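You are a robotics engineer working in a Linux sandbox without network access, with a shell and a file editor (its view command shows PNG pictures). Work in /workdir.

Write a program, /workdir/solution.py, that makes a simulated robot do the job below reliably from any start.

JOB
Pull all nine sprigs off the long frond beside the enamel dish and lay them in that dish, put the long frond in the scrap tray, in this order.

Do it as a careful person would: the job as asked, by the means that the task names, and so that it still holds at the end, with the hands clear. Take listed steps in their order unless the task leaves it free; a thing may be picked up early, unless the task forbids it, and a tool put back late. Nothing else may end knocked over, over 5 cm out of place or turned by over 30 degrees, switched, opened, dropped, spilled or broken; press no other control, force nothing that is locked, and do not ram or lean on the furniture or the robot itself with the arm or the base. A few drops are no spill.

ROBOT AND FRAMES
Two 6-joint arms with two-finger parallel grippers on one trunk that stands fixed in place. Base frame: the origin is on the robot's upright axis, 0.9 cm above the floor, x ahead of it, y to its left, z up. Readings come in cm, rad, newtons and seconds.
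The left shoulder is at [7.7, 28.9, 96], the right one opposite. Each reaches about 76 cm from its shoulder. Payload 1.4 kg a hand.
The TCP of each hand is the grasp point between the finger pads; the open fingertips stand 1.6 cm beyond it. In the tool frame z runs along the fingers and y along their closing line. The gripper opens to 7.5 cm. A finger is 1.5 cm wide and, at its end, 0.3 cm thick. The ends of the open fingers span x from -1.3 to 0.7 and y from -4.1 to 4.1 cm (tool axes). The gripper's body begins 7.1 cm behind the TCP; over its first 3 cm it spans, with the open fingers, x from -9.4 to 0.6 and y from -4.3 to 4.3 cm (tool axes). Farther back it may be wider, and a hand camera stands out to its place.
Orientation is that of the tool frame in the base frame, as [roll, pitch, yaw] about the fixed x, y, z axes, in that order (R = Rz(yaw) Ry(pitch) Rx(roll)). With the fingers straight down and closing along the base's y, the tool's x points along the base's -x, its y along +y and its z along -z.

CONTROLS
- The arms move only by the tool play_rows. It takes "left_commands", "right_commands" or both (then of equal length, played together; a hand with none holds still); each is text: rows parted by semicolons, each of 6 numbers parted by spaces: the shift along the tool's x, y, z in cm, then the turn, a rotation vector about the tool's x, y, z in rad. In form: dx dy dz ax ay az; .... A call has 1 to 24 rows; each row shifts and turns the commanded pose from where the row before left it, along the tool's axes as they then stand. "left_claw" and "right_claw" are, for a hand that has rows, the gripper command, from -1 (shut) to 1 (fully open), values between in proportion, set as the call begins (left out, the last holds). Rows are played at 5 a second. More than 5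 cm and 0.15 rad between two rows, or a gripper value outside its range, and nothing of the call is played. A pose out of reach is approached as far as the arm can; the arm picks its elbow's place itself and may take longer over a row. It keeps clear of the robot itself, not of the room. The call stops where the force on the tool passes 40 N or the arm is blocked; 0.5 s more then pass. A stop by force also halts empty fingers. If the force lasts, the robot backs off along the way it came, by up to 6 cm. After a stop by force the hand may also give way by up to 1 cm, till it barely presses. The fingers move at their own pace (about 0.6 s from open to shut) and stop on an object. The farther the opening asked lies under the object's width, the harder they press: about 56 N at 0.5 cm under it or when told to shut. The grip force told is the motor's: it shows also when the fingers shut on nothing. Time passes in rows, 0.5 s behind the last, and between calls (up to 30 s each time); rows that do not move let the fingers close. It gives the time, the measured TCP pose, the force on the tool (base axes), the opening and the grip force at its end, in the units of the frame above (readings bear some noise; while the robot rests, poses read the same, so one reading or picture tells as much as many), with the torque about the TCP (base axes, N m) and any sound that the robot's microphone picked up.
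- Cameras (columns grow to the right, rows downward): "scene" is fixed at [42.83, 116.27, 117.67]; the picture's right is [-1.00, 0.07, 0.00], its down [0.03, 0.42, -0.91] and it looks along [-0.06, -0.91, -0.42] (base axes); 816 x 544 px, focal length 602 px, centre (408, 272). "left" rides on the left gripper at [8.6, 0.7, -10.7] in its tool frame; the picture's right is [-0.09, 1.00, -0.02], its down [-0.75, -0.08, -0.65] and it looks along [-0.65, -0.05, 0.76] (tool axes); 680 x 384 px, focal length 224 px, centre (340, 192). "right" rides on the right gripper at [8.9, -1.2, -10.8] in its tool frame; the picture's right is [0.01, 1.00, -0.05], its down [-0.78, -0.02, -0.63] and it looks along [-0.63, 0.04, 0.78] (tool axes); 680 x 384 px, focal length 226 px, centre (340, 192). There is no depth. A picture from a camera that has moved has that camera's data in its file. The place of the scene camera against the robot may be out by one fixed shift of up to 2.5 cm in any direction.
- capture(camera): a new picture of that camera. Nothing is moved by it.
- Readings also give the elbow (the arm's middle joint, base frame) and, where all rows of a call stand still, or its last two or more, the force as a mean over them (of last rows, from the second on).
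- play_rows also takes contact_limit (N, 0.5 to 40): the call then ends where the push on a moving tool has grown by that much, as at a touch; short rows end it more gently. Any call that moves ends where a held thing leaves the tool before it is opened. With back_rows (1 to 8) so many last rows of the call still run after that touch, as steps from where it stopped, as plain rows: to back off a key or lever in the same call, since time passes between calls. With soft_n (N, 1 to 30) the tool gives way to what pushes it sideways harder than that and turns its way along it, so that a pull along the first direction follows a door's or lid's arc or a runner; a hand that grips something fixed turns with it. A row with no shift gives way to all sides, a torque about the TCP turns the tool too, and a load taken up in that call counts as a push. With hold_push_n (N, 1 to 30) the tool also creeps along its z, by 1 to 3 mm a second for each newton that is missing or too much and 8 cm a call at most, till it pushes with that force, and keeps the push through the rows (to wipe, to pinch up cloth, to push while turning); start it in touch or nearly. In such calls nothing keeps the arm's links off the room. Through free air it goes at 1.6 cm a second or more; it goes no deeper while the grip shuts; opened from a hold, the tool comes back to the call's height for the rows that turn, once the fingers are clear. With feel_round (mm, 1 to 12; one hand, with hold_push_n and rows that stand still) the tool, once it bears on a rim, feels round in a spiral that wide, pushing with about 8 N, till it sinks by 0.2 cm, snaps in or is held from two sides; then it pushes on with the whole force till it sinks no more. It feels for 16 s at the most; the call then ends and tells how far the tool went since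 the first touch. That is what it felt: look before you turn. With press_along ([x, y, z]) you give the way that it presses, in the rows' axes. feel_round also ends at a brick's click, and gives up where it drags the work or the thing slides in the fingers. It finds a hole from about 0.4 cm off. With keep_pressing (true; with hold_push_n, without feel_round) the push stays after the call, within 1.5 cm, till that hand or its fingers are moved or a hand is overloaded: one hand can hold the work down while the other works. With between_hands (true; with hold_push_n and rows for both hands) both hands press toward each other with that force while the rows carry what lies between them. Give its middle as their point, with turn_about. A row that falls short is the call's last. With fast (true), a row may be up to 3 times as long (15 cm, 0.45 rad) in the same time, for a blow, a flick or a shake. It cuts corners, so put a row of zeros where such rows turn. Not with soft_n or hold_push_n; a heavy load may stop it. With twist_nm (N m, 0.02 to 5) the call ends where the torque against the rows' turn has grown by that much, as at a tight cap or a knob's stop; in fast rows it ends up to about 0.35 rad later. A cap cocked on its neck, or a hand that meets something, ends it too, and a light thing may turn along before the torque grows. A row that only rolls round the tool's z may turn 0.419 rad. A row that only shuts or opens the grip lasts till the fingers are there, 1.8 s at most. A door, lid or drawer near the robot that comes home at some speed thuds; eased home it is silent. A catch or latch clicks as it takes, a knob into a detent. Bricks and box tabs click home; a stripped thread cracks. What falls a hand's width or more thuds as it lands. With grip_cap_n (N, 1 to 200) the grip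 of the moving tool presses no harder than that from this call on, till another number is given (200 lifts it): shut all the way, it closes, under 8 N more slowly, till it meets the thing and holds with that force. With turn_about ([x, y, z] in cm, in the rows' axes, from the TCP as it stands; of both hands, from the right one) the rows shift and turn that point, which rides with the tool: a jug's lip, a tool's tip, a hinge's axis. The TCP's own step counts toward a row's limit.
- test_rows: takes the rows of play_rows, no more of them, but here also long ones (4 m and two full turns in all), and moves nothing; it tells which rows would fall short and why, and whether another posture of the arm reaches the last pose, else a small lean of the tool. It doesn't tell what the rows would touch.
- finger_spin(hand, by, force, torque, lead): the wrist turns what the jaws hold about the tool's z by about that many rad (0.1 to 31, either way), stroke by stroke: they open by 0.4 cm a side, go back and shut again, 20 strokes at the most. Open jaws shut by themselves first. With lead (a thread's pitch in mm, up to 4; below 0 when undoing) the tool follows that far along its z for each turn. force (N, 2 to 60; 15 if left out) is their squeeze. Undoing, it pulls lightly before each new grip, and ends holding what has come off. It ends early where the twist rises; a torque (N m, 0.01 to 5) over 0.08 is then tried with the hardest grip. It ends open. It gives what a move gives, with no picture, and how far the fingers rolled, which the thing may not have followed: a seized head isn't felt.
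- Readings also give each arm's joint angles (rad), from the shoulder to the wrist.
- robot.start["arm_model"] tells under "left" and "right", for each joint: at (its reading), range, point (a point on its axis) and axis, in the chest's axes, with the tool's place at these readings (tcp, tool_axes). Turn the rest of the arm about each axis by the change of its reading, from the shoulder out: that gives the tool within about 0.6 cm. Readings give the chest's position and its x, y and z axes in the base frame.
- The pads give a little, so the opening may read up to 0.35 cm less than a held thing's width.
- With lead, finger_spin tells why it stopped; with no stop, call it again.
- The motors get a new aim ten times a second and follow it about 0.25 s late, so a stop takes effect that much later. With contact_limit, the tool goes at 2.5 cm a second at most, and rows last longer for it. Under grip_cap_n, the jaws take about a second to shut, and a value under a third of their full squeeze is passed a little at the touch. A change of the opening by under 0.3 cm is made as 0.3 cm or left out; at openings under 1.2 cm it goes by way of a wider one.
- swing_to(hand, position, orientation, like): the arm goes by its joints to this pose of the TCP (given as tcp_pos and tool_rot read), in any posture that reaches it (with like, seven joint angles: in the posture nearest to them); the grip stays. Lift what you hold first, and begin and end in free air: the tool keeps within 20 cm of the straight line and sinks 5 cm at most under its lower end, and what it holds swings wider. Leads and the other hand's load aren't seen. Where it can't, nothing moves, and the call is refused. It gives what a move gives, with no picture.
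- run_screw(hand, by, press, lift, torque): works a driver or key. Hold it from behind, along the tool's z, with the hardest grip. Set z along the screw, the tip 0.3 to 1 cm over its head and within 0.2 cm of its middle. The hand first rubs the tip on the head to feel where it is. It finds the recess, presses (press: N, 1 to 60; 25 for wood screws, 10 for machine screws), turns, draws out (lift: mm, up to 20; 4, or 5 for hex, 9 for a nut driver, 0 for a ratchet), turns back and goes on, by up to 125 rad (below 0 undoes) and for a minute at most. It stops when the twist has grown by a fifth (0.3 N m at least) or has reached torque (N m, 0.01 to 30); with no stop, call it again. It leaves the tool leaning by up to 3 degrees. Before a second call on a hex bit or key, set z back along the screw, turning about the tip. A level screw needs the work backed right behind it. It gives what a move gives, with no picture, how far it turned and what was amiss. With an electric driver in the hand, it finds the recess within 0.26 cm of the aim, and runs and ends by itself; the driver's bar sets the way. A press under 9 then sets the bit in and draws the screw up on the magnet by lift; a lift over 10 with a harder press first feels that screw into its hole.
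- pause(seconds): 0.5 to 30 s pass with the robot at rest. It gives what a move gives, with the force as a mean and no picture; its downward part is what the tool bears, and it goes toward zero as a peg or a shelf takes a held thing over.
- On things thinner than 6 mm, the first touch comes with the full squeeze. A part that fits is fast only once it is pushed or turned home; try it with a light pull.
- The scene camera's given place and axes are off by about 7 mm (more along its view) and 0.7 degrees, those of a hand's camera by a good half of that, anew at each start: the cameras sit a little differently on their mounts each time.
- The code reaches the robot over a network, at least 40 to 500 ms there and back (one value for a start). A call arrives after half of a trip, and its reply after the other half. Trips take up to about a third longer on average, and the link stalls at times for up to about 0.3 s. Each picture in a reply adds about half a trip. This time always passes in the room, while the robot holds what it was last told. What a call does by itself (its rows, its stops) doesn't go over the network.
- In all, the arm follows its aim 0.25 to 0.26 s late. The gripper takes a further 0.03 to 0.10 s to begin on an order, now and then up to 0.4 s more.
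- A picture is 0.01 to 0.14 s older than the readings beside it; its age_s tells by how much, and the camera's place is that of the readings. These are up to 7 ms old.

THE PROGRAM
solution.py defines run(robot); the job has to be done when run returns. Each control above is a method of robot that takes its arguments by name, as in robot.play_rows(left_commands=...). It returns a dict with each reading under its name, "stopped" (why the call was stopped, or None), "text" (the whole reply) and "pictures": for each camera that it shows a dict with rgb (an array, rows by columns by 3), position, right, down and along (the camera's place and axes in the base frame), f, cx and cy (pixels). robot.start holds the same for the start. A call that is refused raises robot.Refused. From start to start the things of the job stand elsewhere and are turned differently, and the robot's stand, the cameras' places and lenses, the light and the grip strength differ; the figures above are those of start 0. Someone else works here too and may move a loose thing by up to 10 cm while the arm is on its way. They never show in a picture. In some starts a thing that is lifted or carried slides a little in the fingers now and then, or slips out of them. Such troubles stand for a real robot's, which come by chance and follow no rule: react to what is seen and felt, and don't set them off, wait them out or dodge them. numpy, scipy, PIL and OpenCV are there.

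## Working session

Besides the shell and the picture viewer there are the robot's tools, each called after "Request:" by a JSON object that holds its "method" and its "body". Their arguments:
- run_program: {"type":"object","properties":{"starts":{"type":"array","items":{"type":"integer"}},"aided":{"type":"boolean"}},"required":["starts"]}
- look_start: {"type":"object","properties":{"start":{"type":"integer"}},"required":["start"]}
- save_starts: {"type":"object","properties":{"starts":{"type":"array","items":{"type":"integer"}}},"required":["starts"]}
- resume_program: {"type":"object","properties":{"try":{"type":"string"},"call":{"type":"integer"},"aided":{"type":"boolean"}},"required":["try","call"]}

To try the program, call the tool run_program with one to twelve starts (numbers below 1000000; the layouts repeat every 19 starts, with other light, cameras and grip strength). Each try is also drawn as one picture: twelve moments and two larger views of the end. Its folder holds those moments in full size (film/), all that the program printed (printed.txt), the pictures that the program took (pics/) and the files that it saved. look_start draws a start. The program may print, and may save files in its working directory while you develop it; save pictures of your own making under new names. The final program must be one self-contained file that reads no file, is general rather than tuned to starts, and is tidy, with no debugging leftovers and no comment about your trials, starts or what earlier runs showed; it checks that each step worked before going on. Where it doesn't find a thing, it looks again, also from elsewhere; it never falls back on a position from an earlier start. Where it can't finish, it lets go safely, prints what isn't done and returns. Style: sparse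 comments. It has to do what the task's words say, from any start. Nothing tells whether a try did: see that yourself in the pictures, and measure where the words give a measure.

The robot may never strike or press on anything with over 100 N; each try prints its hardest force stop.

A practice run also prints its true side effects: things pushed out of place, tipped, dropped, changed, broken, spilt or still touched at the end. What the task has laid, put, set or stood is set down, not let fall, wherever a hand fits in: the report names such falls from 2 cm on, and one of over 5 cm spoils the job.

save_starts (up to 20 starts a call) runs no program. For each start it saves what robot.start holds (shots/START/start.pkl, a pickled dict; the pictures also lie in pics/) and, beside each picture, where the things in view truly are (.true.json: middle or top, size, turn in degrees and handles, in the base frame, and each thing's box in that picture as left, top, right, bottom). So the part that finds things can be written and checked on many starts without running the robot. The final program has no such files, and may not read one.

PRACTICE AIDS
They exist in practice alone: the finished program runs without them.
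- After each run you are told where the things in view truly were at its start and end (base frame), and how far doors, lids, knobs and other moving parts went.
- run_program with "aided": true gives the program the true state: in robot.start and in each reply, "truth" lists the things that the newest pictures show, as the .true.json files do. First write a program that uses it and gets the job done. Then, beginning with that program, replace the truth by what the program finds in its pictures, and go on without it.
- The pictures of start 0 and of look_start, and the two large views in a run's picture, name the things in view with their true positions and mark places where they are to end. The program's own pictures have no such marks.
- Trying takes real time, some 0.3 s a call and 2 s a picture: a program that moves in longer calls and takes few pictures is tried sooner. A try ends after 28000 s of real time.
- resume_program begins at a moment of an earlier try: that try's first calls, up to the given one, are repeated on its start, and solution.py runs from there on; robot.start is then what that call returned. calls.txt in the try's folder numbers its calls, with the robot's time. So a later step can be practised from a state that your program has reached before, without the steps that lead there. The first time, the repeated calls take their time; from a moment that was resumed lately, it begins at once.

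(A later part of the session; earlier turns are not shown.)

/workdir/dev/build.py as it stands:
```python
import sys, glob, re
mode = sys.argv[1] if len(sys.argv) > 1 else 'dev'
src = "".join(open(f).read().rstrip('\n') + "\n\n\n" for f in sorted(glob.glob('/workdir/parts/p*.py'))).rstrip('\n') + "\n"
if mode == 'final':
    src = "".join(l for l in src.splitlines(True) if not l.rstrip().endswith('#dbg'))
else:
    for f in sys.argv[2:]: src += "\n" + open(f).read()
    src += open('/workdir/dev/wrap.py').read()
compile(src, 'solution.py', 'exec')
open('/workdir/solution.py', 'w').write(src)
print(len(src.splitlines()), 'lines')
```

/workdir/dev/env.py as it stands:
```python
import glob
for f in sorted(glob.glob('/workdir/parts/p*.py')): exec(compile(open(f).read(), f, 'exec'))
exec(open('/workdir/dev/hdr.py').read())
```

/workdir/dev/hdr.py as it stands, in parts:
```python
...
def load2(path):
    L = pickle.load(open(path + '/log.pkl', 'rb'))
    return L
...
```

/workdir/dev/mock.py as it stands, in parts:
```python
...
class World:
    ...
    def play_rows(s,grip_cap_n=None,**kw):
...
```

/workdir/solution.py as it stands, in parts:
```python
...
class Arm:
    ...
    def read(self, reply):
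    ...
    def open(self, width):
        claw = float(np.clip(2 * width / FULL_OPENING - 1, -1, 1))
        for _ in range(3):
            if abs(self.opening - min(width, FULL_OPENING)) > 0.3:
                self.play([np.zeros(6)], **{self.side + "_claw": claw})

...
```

Request:
{"method": "resume_program", "body": {"try": "038_start138", "call": 231}}

```text
start 138: the program ran to its end; ended at 501 s after 120 calls; force stops 0; side effects: long sprig broken; long frond is still touched; picture: runs/039_start138/film.png
truly, at the start (base frame, cm): enamel dish middle [49.0, 16.5, 77.3], turned 101.0 degrees; leafy sprig middle [47.9, -35.5, 76.7], turned 69.0 degrees; leafy sprig middle [39.4, -32.7, 76.7], turned 69.0 degrees; leafy sprig middle [50.1, -28.2, 76.7], turned 69.0 degrees; leafy sprig middle [42.3, -25.6, 76.7], turned 69.0 degrees; leafy sprig middle [52.5, -20.9, 76.7], turned 69.0 degrees; leafy sprig middle [46.0, -18.1, 76.7], turned 69.0 degrees; leafy sprig middle [54.8, -14.6, 76.7], turned 69.0 degrees; leafy sprig middle [49.0, -11.8, 76.7], turned 69.0 degrees; leafy sprig middle [53.4, -8.0, 76.7], turned 69.0 degrees; long frond middle [46.4, -27.0, 76.1], turned 69.0 degrees; scrap tray top [51.0, 59.1, 76.2], turned 87.0 degrees
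truly, at the end (base frame, cm): enamel dish middle [49.0, 16.5, 77.3], turned 101.0 degrees; leafy sprig middle [49.9, 0.0, 80.9], turned 92.0 degrees; leafy sprig middle [41.0, -0.9, 80.7], turned 92.0 degrees; leafy sprig middle [49.1, 7.5, 80.8], turned 92.0 degrees; leafy sprig middle [46.1, 14.9, 77.1], turned -19.0 degrees; leafy sprig middle [44.2, 20.0, 77.1], turned 31.0 degrees; leafy sprig middle [52.3, 21.3, 77.1], turned -10.0 degrees; leafy sprig middle [47.2, 26.1, 77.1], turned 163.0 degrees; leafy sprig middle [51.9, 27.1, 77.1], turned 4.0 degrees; leafy sprig middle [42.4, 25.3, 77.1], turned 152.0 degrees; long frond middle [45.2, 7.1, 80.1], turned 92.0 degrees; scrap tray top [51.0, 59.1, 76.2], turned 87.0 degrees; steel bowl middle [77.0, 29.2, 82.3], turned 102.0 degrees; large steel basin middle [87.4, -11.3, 83.2], turned 82.0 degrees
4.51/2.2 4.51/1.8 cap 2.5 4.51/2.0 4.51/1.8 4.51/2.0
4.56/2.3 4.56/1.8 cap 3.5 4.49/1.8 4.49/2.1 4.49/2.2
4.4/3.2 4.39/2.8
4.45/2.4 4.44/1.9 cap 1.5 4.44/2.1 4.44/2.3 4.44/2.0
4.78/0.9 4.05/15.7
4.2/13.8 4.0/4.7
4.62/0.9 4.62/1.2 cap 3.0 3.83/6.4 3.47/2.6 3.5/6.5
4.22/1.0 3.81/2.8 cap 2.5 3.81/3.1 3.81/3.0 3.81/2.8
3.57/8.8 3.47/5.3
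3.69/3.6 3.54/5.2
3.77/5.7 3.72/3.1
4.08/0.5 4.06/0.5 cap 3.5 3.67/3.7 3.67/3.5 3.67/4.1
4.1/0.8 4.1/1.2 cap 1.5 4.1/0.9 4.1/1.2 4.1/1.1
3.66/11.4 3.43/6.1
3.91/1.8 3.89/1.5 cap 3.0 3.5/4.9 3.5/5.5 3.5/4.6
3.77/2.2 3.77/2.8
3.83/2.1 3.83/2.0 cap 2.5 3.83/2.6 3.83/1.8 3.83/2.3
3.59/9.0 3.28/17.4
3.66/2.8 3.66/2.6
3.64/6.6 3.55/3.5
3.81/2.4 3.81/2.3 cap 3.5 3.76/2.0 3.76/1.7 3.76/1.5
3.98/1.2 3.96/0.9 cap 1.5 3.96/1.0 3.96/0.6 3.96/1.0
3.81/2.0 3.81/1.2 cap 3.0 3.42/4.5 3.42/4.6 3.42/5.1
3.69/2.3 3.69/2.3 cap 2.5 3.69/3.2 3.69/1.8 3.69/2.2
3.67/2.8 3.67/3.0
3.64/6.1 3.59/3.4
3.66/6.4 3.38/5.8
```

```bash
cd /workdir; grep -n -A22 'def pinch' runs/033_start128/solution.py; cat > dev/t58.py <<'E'
exec(open('/workdir/dev/env.py').read())
for run in sys.argv[1:]:
    L=load2(run);o=[];on=False
    for i,r in enumerate(L[1:],1):
        kw=r['call'][1]
        if 'left_gripper_width' not in r or 'left_commands' not in kw: continue
        if 'left_claw' in kw:
            w=(kw['left_claw']+1)*3.75;was=on;on='grip_cap_n' in kw and w>1
            if on and not was: o.append(f"\n {i}:");n=0
        if on and n<6:
            n+=1;mv=not set(kw['left_commands'])<=set('0.; ')
            o.append((f"[{w:.2f},{kw['grip_cap_n']}]" if 'left_claw' in kw else 'm'*mv)+f"{r['left_gripper_width']}/{r['left_gripper_force']}"+'P'*('heard: pop' in r['text'])+'S'*bool(r['stopped']))
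    print(run,*o)
E
python3 dev/t58.py runs/033_start128 runs/033_start116 runs/033_start132; head -3 runs/03[456]*/printed.txt; tail -qn1 runs/03[456]*/calls.txt
```

```text
436:    def pinch(self, width):
437-        """Close the jaws to a width, and on in steps till they squeeze lightly; False if they meet nothing."""
438-        for step in np.arange(width, 1.2, -PINCH_STEP):
439-            with contextlib.suppress(Setback):
440-                self.set_jaws(step, 5 if step == width else 2, grip_cap_n=HARDEST_PINCH)
441-            note("     pinch", step, self.opening, self.squeeze)  #dbg
442-            if self.squeeze > FIRM_PINCH:
443-                return True
444-        return False
445-
446-    def keep_pinch(self):
447-        return self.squeeze > LOOSE_PINCH or self.pinch(self.jaws - PINCH_STEP)
448-
449-    def look(self):
450-        return self.view(self.robot.capture(camera=self.side)["pictures"][self.side])
451-
452-    def calibrate(self, views):
453-        """Put the camera's mount right by the fingertips; gives the views anew."""
454-        shift = fingertip_shift(views)
455-        if shift is None or np.abs(self.camera_shift + shift).max() > 2:
456-            raise Setback(f"the {self.side} fingertips weren't made out")
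457-        self.camera_shift = self.camera_shift + shift
458-        note("   camera shift", self.side, self.camera_shift)  #dbg
runs/033_start128 
 74: [3.99,6]4.0/1.7S [3.67,6]3.7/5.2S m3.7/4.8 m3.7/4.6P m3.7/4.8 m3.7/4.3 
 101: [4.19,6]4.11/0.4P [3.87,6]3.74/0.6 [3.55,6]3.65/0.1 [3.23,6]3.26/0.0 [2.91,6]2.86/0.8 [2.59,6]2.46/1.0 
 127: [4.02,6]4.05/1.7 [3.70,6]3.56/5.8S m3.56/5.6P m3.56/5.5 m3.56/5.6 m3.56/5.9 
 158: [4.04,6]4.05/1.8S [3.72,6]3.83/0.1S [3.40,6]3.61/5.3 m3.61/4.7P m3.61/4.3 m3.61/4.4 
 186: [4.80,6]4.8/1.0S [4.48,6]4.22/3.8S m4.47/1.5P [4.16,6]4.2/0.1 [3.84,6]3.81/0.1 [3.52,6]3.41/0.0 
 216: [4.27,6]4.29/0.1S [3.95,6]3.96/3.2S m3.96/2.5P m3.96/2.4 m3.96/2.4 m3.96/1.9 
 248: [4.62,6]4.47/2.7S m4.47/1.8P m4.47/2.4 m4.47/2.6 m4.47/2.3 m4.47/2.2 
 396: [4.48,6]4.49/1.5S [4.16,6]4.07/3.5S m4.07/3.3P m4.07/3.7 m4.07/3.8 m4.07/2.9
runs/033_start116 
 71: [4.02,6]3.84/2.9S m3.86/3.3P m3.86/3.0 m3.86/3.7 m3.86/3.2 m3.86/3.4 
 95: [4.24,6]4.23/2.6S m4.23/2.2P m4.23/2.0 m4.23/1.6 m4.23/2.0 m4.23/2.5 
 120: [3.97,6]3.77/4.3S m4.01/0.2P [3.65,6]3.71/0.1 [3.33,6]3.42/0.0 [3.01,6]3.01/0.0 [2.69,6]2.62/0.0 
 145: [3.95,6]3.91/3.7S m3.89/3.3P m3.89/3.5 m3.89/3.1 m3.89/3.0 m3.89/3.3 
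 171: [4.70,6]4.67/0.3S [4.38,6]4.32/1.1S [4.06,6]4.1/2.0 [3.74,6]3.67/2.5S m3.74/1.2P [3.42,6]3.54/2.1 
 203: [4.50,6]4.27/3.2S m4.33/3.5P m4.62/0.1 [4.18,6]4.22/0.1 [3.86,6]3.93/0.0 [3.54,6]3.62/0.0 
 232: [4.44,6]4.28/4.5S m4.47/0.0P [4.12,6]4.06/0.0 [3.80,6]3.77/0.1 [3.48,6]3.47/0.0 [3.16,6]3.16/0.1 
 321: [4.42,6]4.44/0.0S [4.10,6]4.06/3.3S m4.06/2.6P m4.06/3.5 m4.06/3.3 m4.06/3.2 
 353: [4.33,6]4.33/0.3S [4.01,6]4.01/3.2S m4.01/2.8P m4.01/3.4 m4.01/3.0 m4.01/2.7
runs/033_start132 
 87: [4.02,6]3.96/1.9S [3.70,6]3.85/3.4 m3.85/3.2P m3.85/3.4 m3.85/3.7 m3.85/3.1 
 116: [4.15,6]4.18/3.2S m4.14/2.3PS m4.14/2.6 m4.14/2.2 m4.14/2.3 m4.14/2.2 
 152: [4.01,6]3.77/3.5S m3.96/0.0P [3.69,6]3.66/0.1 [3.37,6]3.37/0.0 [3.05,6]2.96/0.2 [2.73,6]2.55/0.0 
 188: [4.00,6]4.03/2.4 [3.68,6]3.66/0.0S [3.36,6]3.15/6.6S m3.4/3.4P m3.4/2.9 m3.4/3.0 
 217: [4.68,6]4.44/2.0S [4.36,6]4.4/3.0 m4.4/2.4P m4.4/2.8 m4.4/2.5 m4.4/3.1 
 306: [4.06,6]4.07/3.5S m4.07/3.3 m4.11/3.5P m4.11/3.4 m4.11/3.2 m4.07/3.3 
 335: [4.50,6]4.44/4.1S m4.48/1.6P m4.48/2.0 m4.48/1.8 m4.48/1.4 m4.48/1.3 
 371: [4.46,6]4.44/2.4S [4.14,6]4.03/5.9S m4.0/5.3 m4.0/5.1P m4.0/4.9 m4.0/5.4 
 405: [4.33,6]4.37/1.3S [4.01,6]3.92/4.0S m3.92/3.0P m3.92/3.7 m3.89/2.7 m3.89/2.1
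==> runs/034_start116/printed.txt <==
6 6 5 6.0/0.1 | 3.91/0.1 3.91/0.1 3.91/0.1 3.91/0.0 3.6/0.1 3.6/0.1 3.32/0.0 3.32/0.1
6 6 5 6.02/0.1 | 4.11/0.2 4.11/0.2 4.11/0.1 4.11/0.0 3.81/0.2 3.81/0.1 3.5/0.1 3.5/0.1
6 7.3 5 7.31/0.1 | 4.01/0.1 4.01/0.0 4.01/0.1 4.01/0.1 3.71/0.0 3.71/0.0 3.42/0.1 3.42/0.0

==> runs/035_start132/printed.txt <==

==> runs/036_start132/printed.txt <==
126 148.2 s play_rows
187 244.2 s capture
190 250.5 s play_rows
```

```bash
cd /workdir; cat > dev/e16.py <<'E'
RESUME=('038_start138',231)
def run(robot):
    Z='0 0 0 0 0 0'
    def go(n=2,**k):
        r=robot.play_rows(left_commands=';'.join([Z]*n),**k);STATE['f']=r['left_gripper_force'];STATE['w']=r['left_gripper_width'];return f"{r['left_gripper_width']}/{r['left_gripper_force']}"+'P'*('pop' in r['text'])+'S'*bool(r['stopped'])
    for w in np.linspace(7.3,6.0,16):
        o=[go(4,grip_cap_n=1.0,left_claw=-1)];f=STATE['f'];o+=[go()]
        if f+STATE['f']<4.8:
            o+=['step',go(1,grip_cap_n=6,left_claw=(STATE['w']-.33)/3.75-1),'shut',go(2,grip_cap_n=1.5,left_claw=-1),go()]
        print(*o);go(1,left_claw=w/3.75-1)
E
python3 dev/build.py dev dev/e16.py
```

```text
1904 lines
```

Request:
{"method": "resume_program", "body": {"try": "038_start138", "call": 231}}

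```text
start 138: the program ran to its end; ended at 437 s after 84 calls; force stops 0; side effects: long sprig broken; long frond is still touched; picture: runs/040_start138/film.png
truly, at the start (base frame, cm): enamel dish middle [49.0, 16.5, 77.3], turned 101.0 degrees; leafy sprig middle [47.9, -35.5, 76.7], turned 69.0 degrees; leafy sprig middle [39.4, -32.7, 76.7], turned 69.0 degrees; leafy sprig middle [50.1, -28.2, 76.7], turned 69.0 degrees; leafy sprig middle [42.3, -25.6, 76.7], turned 69.0 degrees; leafy sprig middle [52.5, -20.9, 76.7], turned 69.0 degrees; leafy sprig middle [46.0, -18.1, 76.7], turned 69.0 degrees; leafy sprig middle [54.8, -14.6, 76.7], turned 69.0 degrees; leafy sprig middle [49.0, -11.8, 76.7], turned 69.0 degrees; leafy sprig middle [53.4, -8.0, 76.7], turned 69.0 degrees; long frond middle [46.4, -27.0, 76.1], turned 69.0 degrees; scrap tray top [51.0, 59.1, 76.2], turned 87.0 degrees
truly, at the end (base frame, cm): enamel dish middle [49.0, 16.5, 77.3], turned 101.0 degrees; leafy sprig middle [49.9, -0.1, 81.0], turned 92.0 degrees; leafy sprig middle [41.0, -0.9, 80.8], turned 92.0 degrees; leafy sprig middle [49.1, 7.4, 80.9], turned 92.0 degrees; leafy sprig middle [46.1, 14.9, 77.1], turned -19.0 degrees; leafy sprig middle [44.2, 20.0, 77.1], turned 31.0 degrees; leafy sprig middle [52.3, 21.3, 77.1], turned -10.0 degrees; leafy sprig middle [47.2, 26.1, 77.1], turned 163.0 degrees; leafy sprig middle [51.9, 27.1, 77.1], turned 4.0 degrees; leafy sprig middle [42.4, 25.3, 77.1], turned 152.0 degrees; long frond middle [45.2, 7.1, 80.2], turned 92.0 degrees; scrap tray top [51.0, 59.1, 76.2], turned 87.0 degrees; steel bowl middle [77.0, 29.2, 82.3], turned 102.0 degrees; large steel basin middle [87.4, -11.3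, 83.2], turned 82.0 degrees
4.51/2.4 4.51/2.2 step 4.1/5.5S shut 4.1/5.5 4.1/5.3
4.45/3.4 4.44/2.5
4.85/0.2 4.39/2.7 step 4.05/6.2S shut 4.01/4.8 4.01/4.8
4.73/1.2 4.73/0.4 step 4.39/0.1S shut 4.11/1.7 4.15/2.8
4.56/0.4 4.56/0.5 step 4.18/0.0S shut 4.15/1.7 4.15/1.7
3.74/15.4 3.64/5.1
4.1/1.7 4.08/2.2 step 3.77/0.2S shut 3.67/2.6 3.67/2.4
3.66/3.1 3.66/2.4
3.98/0.5 3.98/0.8 step 3.62/3.5S shut 3.6/3.1 3.6/3.0
3.93/1.2 3.93/1.0 step 3.54/3.8S shut 3.54/3.2 3.54/3.6
3.79/1.2 3.79/1.5 step 3.42/4.5S shut 3.42/4.8 3.42/4.5
3.64/16.2 3.21/5.3
3.94/0.7 3.94/0.4 step 3.47/4.1S shut 3.45/3.1 3.45/3.9
3.88/1.4 3.88/1.6 step 3.54/0.0S shut 3.3/3.8 3.3/3.6
3.72/0.9 3.72/0.6 step 3.32/3.3S shut 3.32/3.2 3.32/3.5
3.72/0.5 3.72/1.0 step 3.4/0.0S shut 2.91/2.5 2.98/5.7
```

```bash
cd /workdir && wc parts/* && cat parts/p6*
```

```text
  236  1121  8969 parts/p1_geom.py
  233  1092 10611 parts/p2_arm.py
  208  1207 10582 parts/p3_vessel.py
  315  2175 18204 parts/p4_frond.py
  237  1909 14724 parts/p5_plan.py
  582  2941 28948 parts/p6_job.py
 1811 10445 92038 total
# ---------------------------------------------------------------- the job

SPRIG_GRIP, FIRST_STEM_GRIP, STEM_GRIP = 1.5, 7, 45
SPRIG_PULL = 2.4
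# How far the frond may be from its expected pose: along, across, up; roll, pitch, yaw.
SLIGHT_DOUBT = np.array([0.8, 0.8, 0.5, 0.05, 0.03, 0.04])
WIDE_DOUBT = np.array([2.0, 2.0, 2.0, 0.15, 0.1, 0.1])
# Which of these a picture of the bare stem can tell.
FROM_ABOVE, FROM_BEHIND, FROM_ASIDE = np.maximum([[1, 1, 0, 0, 0, 1], [0, 1, 0, 0, 0, 1], [1, 1, 0, 0, 1, 0]], 0.02)
MOST_STEPS, MOST_SETBACKS_IN_A_ROW, MOST_TRIES, MOST_SEARCHES = 70, 5, 3, 6


class Job:
    def __init__(self, robot):
        self.left, self.right = Arm(robot, "left"), Arm(robot, "right")
        self.left.other, self.right.other = self.right, self.left
        self.site = Site()
        self.dish, self.tray = self.site.dish, self.site.tray
        self.frond = self.holder = self.placing = self.seat = self.load = None
        self.attached, self.tried_grasps = list(range(len(SPRIG_ROOTS))), []
        self.tries, self.times_missed = np.zeros((2, len(SPRIG_ROOTS)))
        self.laid = self.setbacks = self.searches = 0
        self.located = self.gathered = False

    @property
    def bench(self):
        return self.dish.pose.p[2]

    @property
    def frond_pose(self):
        """While a hand holds the frond, its placing is kept in that hand's frame."""
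        return self.holder.pose @ self.placing if self.holder else self.placing

    @property
    def scrapped(self):
        if self.holder or not (self.gathered and self.located):
            return False
        ends = (self.tray.pose.inverse @ self.placing)(STEM_ENDS)
        return self.tray.edge_distance(ends).max() < 0 and ends[:, 2].max() < self.tray.height / 2

    def set_frond(self, pose, holder):
        self.holder, self.placing = holder, holder.pose.inverse @ pose if holder else pose

    def check_hold(self):
        if self.holder and self.holder.empty:
            self.set_frond(self.holder.last_full @ self.placing, None)
            raise Setback("the frond slipped out of the hand")

    # ---- finding things

    def find_dish(self):
        arm, heights = self.left, (71, 73, 75, 77, 79)
        pose = None if self.setbacks else self.dish.find(arm.look(), heights)
        for y in (10, 35, -10):
            pose = pose or self.dish.find(arm.look_at([45, y, 75], 0, 36), heights)
        if pose is None:
            raise Setback("the dish wasn't found")
        views = arm.calibrate([arm.look_at(pose.p, yaw, height + 2 * self.setbacks)
                               for yaw, height in ((-0.7, 26), (0, 30), (0.5, 26))])
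        poses = [self.dish.find(view, heights) for view in views]
        if None in poses:
            raise Setback("the dish wasn't seen from every side")
        skew, self.dish.pose = wrist_skew(views, poses)
        arm.skew = arm.skew + skew
        note("dish", truth_error(self.dish.pose, name="enamel dish"))  #dbg

    def find_tray(self):
        arm, height = self.left, 30 + 2 * self.setbacks
        for beyond in (41, 52, 30):
            self.tray.pose = self.tray.find(arm.look_at(self.dish.pose.p + [0, beyond, 0], 0, height + 3), [self.bench])
            if self.tray.pose and self.tray.follow(arm.look_at(self.tray.pose.p, self.tray.pose.yaw - np.pi / 2, height)):
                note("tray", truth_error(self.tray.pose, name="scrap tray"))  #dbg
                return
        self.tray.pose = None
        raise Setback("the scrap tray wasn't found")

    def search_frond(self, near):
        """Rough pose of the lying frond, and the arm that looks at it."""
        for aside in (0, -13, 13, -30, 30):
            spot = lifted(near[:2] + [0, aside], self.bench)
            arm = self.left if spot[1] > 0 and self.frond else self.right
            if abs(arm.other.pose.p[1] - spot[1]) < 35:
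                arm.other.park(self.bench + 20)
            view = arm.look_at(spot, 0, 30 + 2 * self.setbacks, 0.4)
            if self.frond:
                self.follow_nearer_vessel(view)
            self.dish.mark_clutter(view)
            rough = spot_frond(view, spot, self.attached, self.placing and self.placing.yaw)
            if rough:
                return rough, arm
        raise Setback("the frond wasn't found")

    def learn_frond(self):
        rough, arm = self.search_frond(self.dish.pose.p - [0, 40, 0])
        middle = rough([18, 0, 0])
        rough = spot_frond(arm.look_at(middle, rough.yaw - 1.0, 28), middle, self.attached)
        if rough is None:
            raise Setback("the frond wasn't found")
        stations = ((0, (5, 16, 26, 36)), (-np.pi / 2, (31, 13)), (-np.pi, (35, 25, 15, 4)))
        views = [arm.look_at(rough([along, 0, 0]), rough.yaw + turn, 20, 0.4)
                 for turn, places in stations for along in places]
        self.frond = Frond(arm.calibrate(views), rough)
        arm.skew = arm.skew + self.frond.skew
        self.set_frond(self.frond.pose, None)
        self.located = True
        row = self.tray.pose.p - middle
        self.site.strip = Pose.level(self.dish.pose.p, np.arctan2(row[1], row[0]))
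        self.site.near_end = self.site.strip.inverse(self.frond.pose.p)[0]
        note("learnt", truth_error(self.frond.pose))  #dbg

    def locate_frond(self):
        self.placing, arm = self.search_frond(self.placing(STEM_MIDDLE))
        view = arm.look_at(self.placing(STEM_MIDDLE), self.placing.yaw % np.pi - np.pi / 2, 26)
        self.follow_nearer_vessel(view)
        for _ in range(2):
            if self.attached:
                self.sight_frond(view, WIDE_DOUBT)
            else:
                self.sight_stem(view, WIDE_DOUBT * FROM_ABOVE)
                self.placing = self.site.resting_pose(self.placing)
        self.located = True
        note("located", truth_error(self.placing), "in tray frame", (self.tray.pose.inverse @ self.placing)([[0, 0, 0], [33, 0, 0]]).ravel(), "tray", truth_error(self.tray.pose, name="scrap tray"))  #dbg

    def sight(self, view, doubt, guesses, least_fit):
        """Bring the frond's pose up to date from a picture; guesses are lists of the sprigs that it may have."""
        self.check_hold()
        about = self.placing.inverse(FINGERTIP) if self.holder else STEM_MIDDLE
        for sprigs in guesses:
            pose, fit = self.frond.track(view, self.frond_pose, sprigs, about, doubt)
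            note("    sight", fit, "x", self.frond.last[0][:3], np.degrees(self.frond.last[0][3:]).round(1), truth_error(pose), "tilt", np.degrees(pose.R[2, :2]).round(1))  #dbg
            if fit > least_fit:
                return self.set_frond(pose, self.holder)
        raise Setback("the frond isn't where it was expected")

    def sight_stem(self, view, doubt):
        self.dish.mark_clutter(view)
        self.sight(view, doubt, [[]], 0.55)

    def sight_frond(self, view, doubt=SLIGHT_DOUBT, least_fit=0.6):
        self.dish.mark_clutter(view)
        guesses = [self.attached] + [self.sprigs_seen(view)] * bool(self.holder)
        self.sight(view, doubt * (1 if guesses[-1] else FROM_ABOVE), guesses, least_fit)
        seen = self.sprigs_seen(view)
        self.times_missed += 1
        self.times_missed[seen] = 0
        popped_unasked = self.left.pops + len(self.attached) > len(SPRIG_ROOTS)
        in_doubt = [sprig for sprig in self.attached if self.times_missed[sprig] < 3 and not popped_unasked]
        if seen != self.attached: note("ATTACHED", self.attached, "->", seen, in_doubt, self.frond.leafiness(view, self.frond_pose))  #dbg
        self.attached = sorted({*seen, *in_doubt})

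    def sprigs_seen(self, view):
        return [sprig for sprig, leafy in enumerate(self.frond.leafiness(view, self.frond_pose))
                if (not leafy < 0.1 if sprig in self.attached else leafy > 0.25 and self.tries[sprig] < MOST_TRIES)]

    def follow_nearer_vessel(self, view):
        min(self.dish, self.tray, key=lambda vessel: np.linalg.norm(vessel.pose.p - view.tool.p)).follow(view)

    def follow_dish(self, arm, view):
        """Keep up with the dish; if it has gone from the picture, look from higher up."""
        if not self.dish.follow(view):
            for aside in (0, 12, -12):
                if self.dish.follow(arm.look_at(self.dish.pose.p + [0, aside, 0], 0, 28)):
                    raise Setback("the dish was moved")
            raise Setback("the dish wasn't found")

    def survey(self):
        """Draw the frond back, and look over it and the dish from above."""
        self.draw_back()
        view = self.left.look_at(self.dish.pose([-15, 1, 0]), self.site.strip.yaw - 1.7, 33, 0.44)
        self.follow_dish(self.left, view)
        self.dish.take_stock(view)
        self.check_hold()
        try:
            self.sight_frond(view)
        except Setback:
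            if self.setbacks < 1 and self.attached:
                self.sight_frond(self.holder.look(), WIDE_DOUBT)
                self.sight_frond(view)
            elif len(self.attached) > 2:
                raise
        return view

    # ---- handling the frond

    def line_up(self, arm, grasp, above, within):
        """Bring the hand to a height over a grasp on the frond, by its own camera."""
        goal = (self.frond_pose @ grasp.tool).shifted(above * UP)
        # A lying frond may have been pushed along, so that one pair of sprigs passes for the next.
        least_fit = 0.86 - 0.04 * self.setbacks if self.attached and not self.holder else 0.6
        for allowed in within * np.linspace(1, 2, 5):
            arm.settle(goal, within=0.68 * within)
            if arm is self.left and grasp.width < 1:
                self.sight_stem(arm.look(), SLIGHT_DOUBT * FROM_BEHIND)
            else:
                self.sight_frond(arm.look(), least_fit=least_fit)
            goal = (self.frond_pose @ grasp.tool).shifted(above * UP)
            miss = goal.inverse(arm.pose(FINGERTIP)) - FINGERTIP
            note("   line_up", above, miss, np.degrees(rotvec(goal.R.T @ arm.pose.R)).round(1))  #dbg
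            if abs(miss[1]) < allowed and np.linalg.norm(miss) < 2.5 * allowed:
                return goal
        raise Setback(f"the {arm.side} hand didn't come into line")

    def close_in(self, arm, grasp, above=0.0):
        expected = self.frond_pose(grasp.tips)
        goal = self.line_up(arm, grasp, 3.6 - above, 0.6)
        droop = (expected - self.frond_pose(grasp.tips))[2]
        if self.holder and droop > 0.6:
            self.holder.shift(droop * UP)
            goal = self.line_up(arm, grasp, 3.6, 0.6)
        arm.settle(goal, within=0.2, tries=2)
        self.line_up(arm, grasp, above, 0.15)

    def grip_stem(self, arm):
        pose = self.frond_pose
        if not 0.1 < arm.grip(FIRST_STEM_GRIP) < 1.0:
            raise Setback(f"the {arm.side} hand missed the stem")
        note("   width", arm.opening)  #dbg
        return pose

    def pick_up_frond(self):
        pose, self.located = self.frond_pose, False
        options = [(grasp.cost + 10, self.right, grasp) for grasp in butt_grasps()]
        if not self.attached:
            options += [(grasp.cost + 5 * (not self.site.is_clear((pose @ grasp.tool).shifted(UP), grasp.opening)),
                         self.left, grasp) for grasp in middle_grasps() if self.left.slack(pose @ grasp.tool) > 0
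                        and self.site.plan_scrapping(self.left, grasp.tool)]
        options = [(cost, arm, grasp) for cost, arm, grasp in options if arm.slack((pose @ grasp.tool).shifted(2 * UP)) > 0.03]
        if not options:
            raise Setback("the frond is out of reach")
        _, arm, grasp = min(options, key=lambda option: option[0])
        note("pick", arm.side, grasp.tips, grasp.tool.R[:, 2])  #dbg
        if np.linalg.norm(arm.other.pose.p - pose(grasp.tips)) < 45:
            arm.other.park(self.bench + 20)
        arm.move((pose @ grasp.tool).shifted(6 * UP))
        arm.open(grasp.opening)
        self.close_in(arm, grasp, 0.4)
        arm.touch_down((self.frond_pose @ grasp.tool).p[2] - 0.6)
        self.set_frond(self.grip_stem(arm), arm)
        self.seat = grasp.tool
        tip_up = -0.03 * bool(self.attached) * pose.R[:, 1]
        arm.move(arm.aim.turned(tip_up, arm.aim(FINGERTIP)).shifted(1.5 * UP), 3)
        arm.grip(STEM_GRIP)
        arm.shift(max(self.bench + CARRY_HEIGHT - self.frond_pose(grasp.tips * [1, 0, 0])[2], 0) * UP)
        self.sight_frond(arm.look())

    def carry_frond(self, pose):
        """Level the frond at the new height where it is, then take it there; going ahead, its tip is kept high."""
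        now, hold = self.frond_pose, self.placing.inverse
        level = Pose.level(lifted(now.p[:2], pose.p[2]), now.yaw)
        if now([[0, 0, 0], [STEM_LENGTH, 8, 0], [STEM_LENGTH, -8, 0]])[:, 2].min() < pose.p[2] - 0.7:
            self.holder.settle(level @ hold, within=0.3, tries=2)
        if now.inverse(pose.p)[0] > 2:
            raised = Pose(0.6 * UP, rot([0, -0.06, 0])) @ hold
            self.holder.move(pose @ raised, 12, [level @ raised] * 2)
        self.holder.settle(pose @ hold, 12, within=0.3, tries=2)

    def draw_back(self, through=None):
        """Take the frond away from the dish; given a spot, the stem keeps running through that."""
        if self.holder is not self.right:
            return
        now, hold = self.frond_pose, self.placing.inverse
        spots = [self.dish.pose([-17, 0, 0])] + [through] * (through is not None)
        rest = self.site.plan_rest(self.holder, hold, spots)
        if through is not None:
            way = [Pose.level(butt, np.arctan2(*(through - butt)[1::-1])) @ hold
                   if np.linalg.norm(through - butt) < STEM_LENGTH + 6 else rest @ hold
                   for butt in np.linspace(now.p, rest.p, 11)[1:]]
            self.holder.move(way[-1], 12, [tool for tool in way if np.linalg.norm(tool.p - way[-1].p) > 1])
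        elif np.linalg.norm(rest.p - now.p) > 4:
            self.carry_frond(rest)

    def plan_meeting(self, grasps, pull=None):
        return self.site.plan_meeting(self.holder, self.placing, self.seat, grasps, self.frond.outline(self.attached), pull)

    def meet(self, pose, grasp):
        """Bring the frond to a pose and the free hand over the grasp; who makes room goes first."""
        arm = self.holder.other
        note("MEET", arm.side, self.attached[-1:], "cost", grasp.cost, "at", self.dish.pose.inverse(pose(grasp.tips)), np.degrees(pose.yaw), "tips", grasp.tips, np.degrees(hand_yaw(grasp.tool)), grasp.tool.R[2, :2], "w", grasp.width, grasp.opening)  #dbg
        nearing = ((pose @ self.placing.inverse).p - self.holder.pose.p) @ (arm.pose.p - self.holder.pose.p) > 0
        tool = pose @ grasp.tool
        over_tip = None
        if arm is self.left and grasp.width < 1:
            over_tip = arm.viewpoint(pose([STEM_LENGTH, 0, 0]), hand_yaw(tool), 23)
            beside = pose([STEM_LENGTH - 5, 6, 2])
            tool = hand_at(beside, min(pose.yaw - np.pi / 2, arm.bearing(beside) + 1.4), 0.6)
        if not nearing:
            self.carry_frond(pose)
        arm.settle(tool.shifted(7 * UP), 16, within=1.0, tries=1)
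        arm.open(grasp.opening)
        if nearing:
            self.carry_frond(pose)
        if over_tip:
            self.sight_stem(arm.look(), WIDE_DOUBT * FROM_ASIDE)
            # Coming from the same side to the look and to the grasp takes up the joints' play alike.
            arm.move(over_tip, via=[over_tip.shifted(4 * pose.R[:, 0])])
            self.sight_stem(arm.look(), WIDE_DOUBT * FROM_ABOVE)
        self.close_in(arm, grasp)

    def hand_over(self, grasps):
        giver, taker = self.holder, self.holder.other
        plan = self.plan_meeting(grasps)
        if plan is None:
            raise Setback("the hands can't meet on the stem")
        _, pose, grasp = plan
        self.meet(pose, grasp)
        if self.setbacks:
            taker.shift(-0.7 * min(self.setbacks, 2) * UP)
        pose = self.grip_stem(taker)
        taker.grip(STEM_GRIP)
        self.set_frond(pose, taker)
        self.seat = grasp.tool
        giver.open(3)
        giver.shift(8 * np.sign((giver.pose.p - taker.pose.p) @ pose.R[:, 0]) * pose.R[:, 0] + 7 * UP, 8)

    def take_butt_back(self):
        self.hand_over(air_grasps([2.1], (-0.85, -0.7)))

    # ---- sprigs

    def pluck(self):
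        self.survey()
        if not self.attached:
            return
        arm, sprig = self.left, self.attached[-1]
        hull, others = self.frond.hulls[sprig], self.frond.outline(self.attached[:-1])
        points = np.vstack([self.frond.leaves[sprig], lifted(SPRIG_ROOTS[sprig], STEM_RADIUS)])
        grasps = edge_grasps(points, others, (0.25, 0.4, 0.55), (0, -0.15, 0.15, -0.3, 0.3), (0, 0.2, 0.4))
        for grasp, tried in itertools.product(grasps, self.tried_grasps):
            grasp.cost += 1.5 * grasp.resembles(tried)
        plan = self.plan_meeting(grasps, SPRIG_PULL * SPRIG_DIRECTIONS[sprig])
        note("plan", sprig, plan and plan[0])  #dbg
        steep_hold = self.placing.R[2, 0] < 0.6
        if sprig < 6 and steep_hold and (plan is None or plan[0] > (3.5 if sprig < 4 else 13)):
            bare = max(self.frond.hulls[i][:, 0].max() for i in self.attached) + 5
            return self.hand_over(air_grasps([min(bare + more, STEM_LENGTH - 1.5) for more in (0, 3, 6, 9)], (0.3, 0.5)))
        if plan is None:
            raise Setback("the hands can't meet at the next sprig")
        _, pose, grasp = plan
        self.tried_grasps.append(grasp)
        self.meet(pose, grasp)
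        if sprig not in self.attached:
            raise Setback("the next sprig is no longer on the frond")
        outward = self.frond_pose.R @ SPRIG_DIRECTIONS[sprig]
        away = squared(arm.aim).shifted(SPRIG_PULL * outward)
        self.pull_off(sprig, grasp, outward)
        self.load = arm, grasp, hull
        arm.move(away, 6, [Pose(lifted(away.p[:2], arm.aim.p[2]), arm.aim.R)])
        self.tries[sprig] = MOST_TRIES
        self.draw_back(self.frond_pose(grasp.tips * [1, -0.4, 0]))

    def pull_off(self, sprig, grasp, outward):
        """Pinch the sprig and lift it; if it doesn't pop off then, draw the hands apart till it does."""
        arm, pops = self.left, self.left.pops
        self.tries[sprig] += 1
        pulls = [(arm, 2 * UP), (arm, 3 * outward)] + [(self.holder, -1.5 * outward), (arm, UP / 2)] * 4
        done = 0  #dbg
        with contextlib.suppress(Setback):
            arm.grip(SPRIG_GRIP)
            width = arm.opening  #dbg
            for puller, pull in pulls:
                if arm.pops > pops or arm.empty or arm.pushing:
                    break
                puller.shift(pull, 3)
                done += 1  #dbg
        note("   PULL", sprig, round(np.degrees(hand_yaw(grasp.tool))), round(float(grasp.width), 1), locals().get("width"), arm.opening, done, arm.pops - pops)  #dbg
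        if arm.pops > pops or (arm.empty and self.tries[sprig] > 1):
            self.attached.remove(sprig)
        if arm.pops == pops or arm.empty:
            arm.open(grasp.opening)
            raise Setback("no sprig came away in the fingers")

    def lay(self):
        arm, grasp, hull = self.load

        def check_load():
            if arm.opening < 0.3:
                self.load = None
                raise Setback("a sprig slipped out of the hand")

        check_load()
        self.draw_back()
        if self.holder is None:
            arm.other.park(self.bench + 20)
        place = self.site.plan_laying(arm, grasp, hull)
        if place is None:
            raise Setback("no place in the dish is within reach")
        note("  LAY", place(FINGERTIP), np.degrees(hand_yaw(self.dish.pose @ place)), place.R[2, 2])  #dbg
        planned = self.dish.pose @ place
        if self.dish.edge_distance(self.dish.pose.inverse(arm.pose.p)) > -3.5:
            arm.settle(hovering(squared(arm.aim), self.bench + CROSSING_HEIGHT), within=0.5, tries=1)
            arm.move(hovering(planned, self.bench + CROSSING_HEIGHT), 12)
        arm.settle(hovering(planned, self.bench + HOVER_HEIGHT), 12, within=0.6)
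        self.follow_dish(arm, arm.look())
        tool = self.dish.pose @ place
        if np.linalg.norm(tool.p - planned.p) > 2.5:
            raise Setback("the dish was moved")
        arm.settle(hovering(tool, self.bench + HOVER_HEIGHT), within=0.35, tries=2)
        arm.shift((tool.p[2] - max(arm.aim.p[2], arm.pose.p[2])) * UP)
        check_load()
        note("   release", arm.pose.p - tool.p, arm.opening)  #dbg
        self.load = None
        self.laid += 1
        arm.open(max(arm.opening, grasp.width) + RELEASE)
        arm.move(hovering(arm.aim, self.bench + CROSSING_HEIGHT), 5)
        arm.open(FULL_OPENING)
        arm.shift(4 * UP, 8)

    def gather(self):
        """Look for a sprig that has come to lie outside the dish, and pick it up."""
        if self.holder is self.left:
            self.bring_stem()
        arm = self.holder.other
        if arm is self.left:
            view = self.survey()
        else:
            view = arm.look_at(self.dish.pose.p, 0, 28, 0.42)
            self.follow_dish(arm, view)
        if self.attached:
            return
        leaves = self.site.stray_leaves(view, self.dish.pose([0 if arm is self.left else -11, 0, 0]), 21)
        for along in (-26, -46):
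            if leaves is None and self.laid < len(SPRIG_ROOTS):
                spot = self.site.strip([along, 0, 0])
                view = arm.look_at(spot, 0, 28, 0.42) if arm is self.right else view
                leaves = self.site.stray_leaves(view, spot, 18)
        self.searches += 1
        if leaves is not None and self.searches < MOST_SEARCHES:
            if self.pick_up_sprig(arm, leaves):
                return
            if arm is self.left:
                return self.take_stem_over()
        if leaves is not None:
            print("Not done: a sprig outside the dish couldn't be picked up.")
        self.gathered = True

    def pick_up_sprig(self, arm, leaves):
        """False if the arm can't reach it."""
        bench = Pose(self.bench * UP)
        rim = bench.inverse(self.dish.pose(self.dish.edge))
        facing = np.arctan2(*(self.dish.pose.p - leaves.mean(0))[1::-1])
        grasp = None
        for height in (10, 4.5, 4.5):
            view = arm.look() if grasp else arm.look_at(leaves.mean(0), facing, 24, 0.2)
            seen = self.site.stray_leaves(view, leaves.mean(0) * [1, 1, 0] + bench.p, 4)
            if seen is None and grasp is None:
                raise Setback("a loose sprig went out of sight")
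            if seen is not None and (grasp is None or len(seen) > 0.75 * len(leaves)):
                leaves = seen
            points = bench.inverse(leaves)
            grasps = edge_grasps(points, rim, (0, 0.25, 0.5), (0, -0.15, 0.15), (0, 0.5, 1.0))
            grasps = grasps or edge_grasps(points, rim[:0], (0.25, 0.5), [0], [0])
            note("STRAY", arm.side, self.dish.pose.inverse(leaves.mean(0)), len(leaves), len(grasps))  #dbg
            grasps.sort(key=lambda way: way.cost + (3 * np.abs(way.tool.R - grasp.tool.R).max() if grasp
                                                    else -np.cos(hand_yaw(way.tool) - facing)))
            grasp = next((way for way in grasps if arm.slack(bench @ way.tool) > 0.06
                          and self.site.is_clear((bench @ way.tool).shifted(3 * UP), way.opening)), None)
            if grasp is None:
                return False
            arm.open(grasp.opening)
            arm.settle((bench @ grasp.tool).shifted(height * UP), 12, within=0.3)
        tool = bench @ grasp.tool
        on_rim = self.dish.edge_distance(self.dish.pose.inverse(tool.p)) < 2.5
        arm.settle(tool.shifted((3.5 if on_rim else 1.2) * UP), within=0.3, tries=1)
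        arm.touch_down(tool.p[2])
        if arm.grip(SPRIG_GRIP) < 0.5:
            raise Setback("the fingers shut on no sprig")
        self.load = arm, grasp, convex(leaves[:, :2])
        self.laid -= self.laid == len(SPRIG_ROOTS)
        arm.move(hovering(arm.aim, self.bench + CROSSING_HEIGHT), 6)
        return True

    # ---- the stem

    def take_stem_over(self):
        if self.setbacks > 1:
            self.survey()
        grasps = air_grasps(STEM_LENGTH / 2 + np.arange(0, 10, 3), (0.3, 0.15, 0.45))
        self.hand_over([grasp for grasp in grasps if self.site.plan_scrapping(self.left, grasp.tool)])

    def bring_stem(self):
        """Carry the stem to where the camera sees the tray's near end; gives the tool's pose in the tray."""
        arm, hold, strip = self.left, self.placing.inverse, self.site.strip
        place = self.site.plan_scrapping(arm, hold)
        if place is None:
            raise Setback("the scrap tray is out of reach")
        self.right.park(self.bench + 20)
        short = (self.tray.pose @ place).shifted(strip.R @ [-14, 0, 4.6])
        if np.linalg.norm(short.p - arm.pose.p) > 3:
            arm.settle(Pose(lifted(arm.pose.p[:2], short.p[2]), arm.aim.R), within=0.4, tries=2)
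        for along, yaw in ((-6, -np.pi / 2), (6, -0.5)):
            turning = strip @ Pose.level([along, 5, 0], yaw) @ upright(hold)
            if hand_yaw(turning) - hand_yaw(arm.pose) > 0.3 and strip.inverse(arm.pose.p)[0] < along:
                arm.move(Pose(lifted(turning.p[:2], short.p[2] + 0.4), turning.R), 12)
        arm.settle(short, 10, within=0.6, tries=1)
        self.check_hold()
        return place

    def scrap_stem(self):
        arm, place = self.left, self.bring_stem()
        planned = self.tray.pose @ place
        if not self.tray.follow(arm.look()):
            self.tray.follow(arm.look_at(self.tray.pose([-6, 0, 0]), self.tray.pose.yaw - 1.0, 34))
            raise Setback("the scrap tray wasn't where it was expected")
        note("tray", truth_error(self.tray.pose, name="scrap tray"), "stem", truth_error(self.frond_pose))  #dbg
        tool = self.tray.pose @ place
        if np.linalg.norm(tool.p - planned.p) > 3:
            raise Setback("the scrap tray was moved")
        arm.settle(tool.shifted(4.6 * UP), 10, within=0.25)
        arm.settle(tool.shifted(0.4 * UP), within=0.3, tries=1)
        arm.touch_down(tool.p[2] - 0.3)
        note("stem", truth_error(self.frond_pose))  #dbg
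        self.check_hold()
        self.set_frond(self.frond_pose, None)
        arm.open(2.0)
        arm.shift(8 * UP, 8)

    # ---- the order of work

    def next_step(self):
        if self.frond is None:
            return self.learn_frond if self.tray.pose else self.find_tray if self.dish.pose else self.find_dish
        if self.load:
            return self.lay
        if self.holder is None:
            return self.pick_up_frond if self.located else self.locate_frond
        if self.attached:
            return self.pluck if self.holder is self.right else self.take_butt_back
        if not self.gathered:
            return self.gather
        return self.scrap_stem if self.holder is self.left else self.take_stem_over

    def back_off(self):
        for arm in (self.left, self.right):
            laden = self.load and self.load[0] is arm
            rise = self.bench + (6 if laden else 14) - arm.pose.p[2] if self.dish.pose else 0
            if arm is not self.holder and rise > 1:
                if not laden:
                    arm.open(max(arm.opening + 0.5, 2.5))
                arm.shift(rise * UP, 8)

    def work(self):
        for _ in range(MOST_STEPS):
            try:
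                self.check_hold()
                if self.setbacks:
                    self.back_off()
                note("==", self.next_step().__name__)  #dbg
                self.next_step()()
                self.setbacks = 0
            except Setback as setback:
                note("SETBACK", setback)  #dbg
                self.setbacks += 1
                if self.setbacks > MOST_SETBACKS_IN_A_ROW:
                    raise
            if self.scrapped:
                return
        raise Setback("too many steps had to be repeated")

    def let_go(self):
        """Set down whatever the hands hold, and take them clear."""
        self.back_off()
        with contextlib.suppress(Setback):
            self.draw_back()
        for arm in {self.holder, self.load and self.load[0]} - {None}:
            arm.shift(min(self.bench + 5.5 - arm.pose.p[2], 0) * UP)
            arm.touch_down(self.bench + 2)
            arm.open(arm.opening + 1.5)
        self.holder = self.load = None
        self.back_off()


def run(robot):
    job = Job(robot)
    STATE["job"] = job  #dbg
    try:
        job.work()
    except (Setback, robot.Refused) as trouble:
        note("FAILED", trouble)  #dbg
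        sprigs = "" if job.gathered else "not all sprigs are in the dish, and "
        print(f"Not done: {sprigs}the frond isn't in the scrap tray ({trouble}).")
        with contextlib.suppress(Setback, robot.Refused):
            job.let_go()
```

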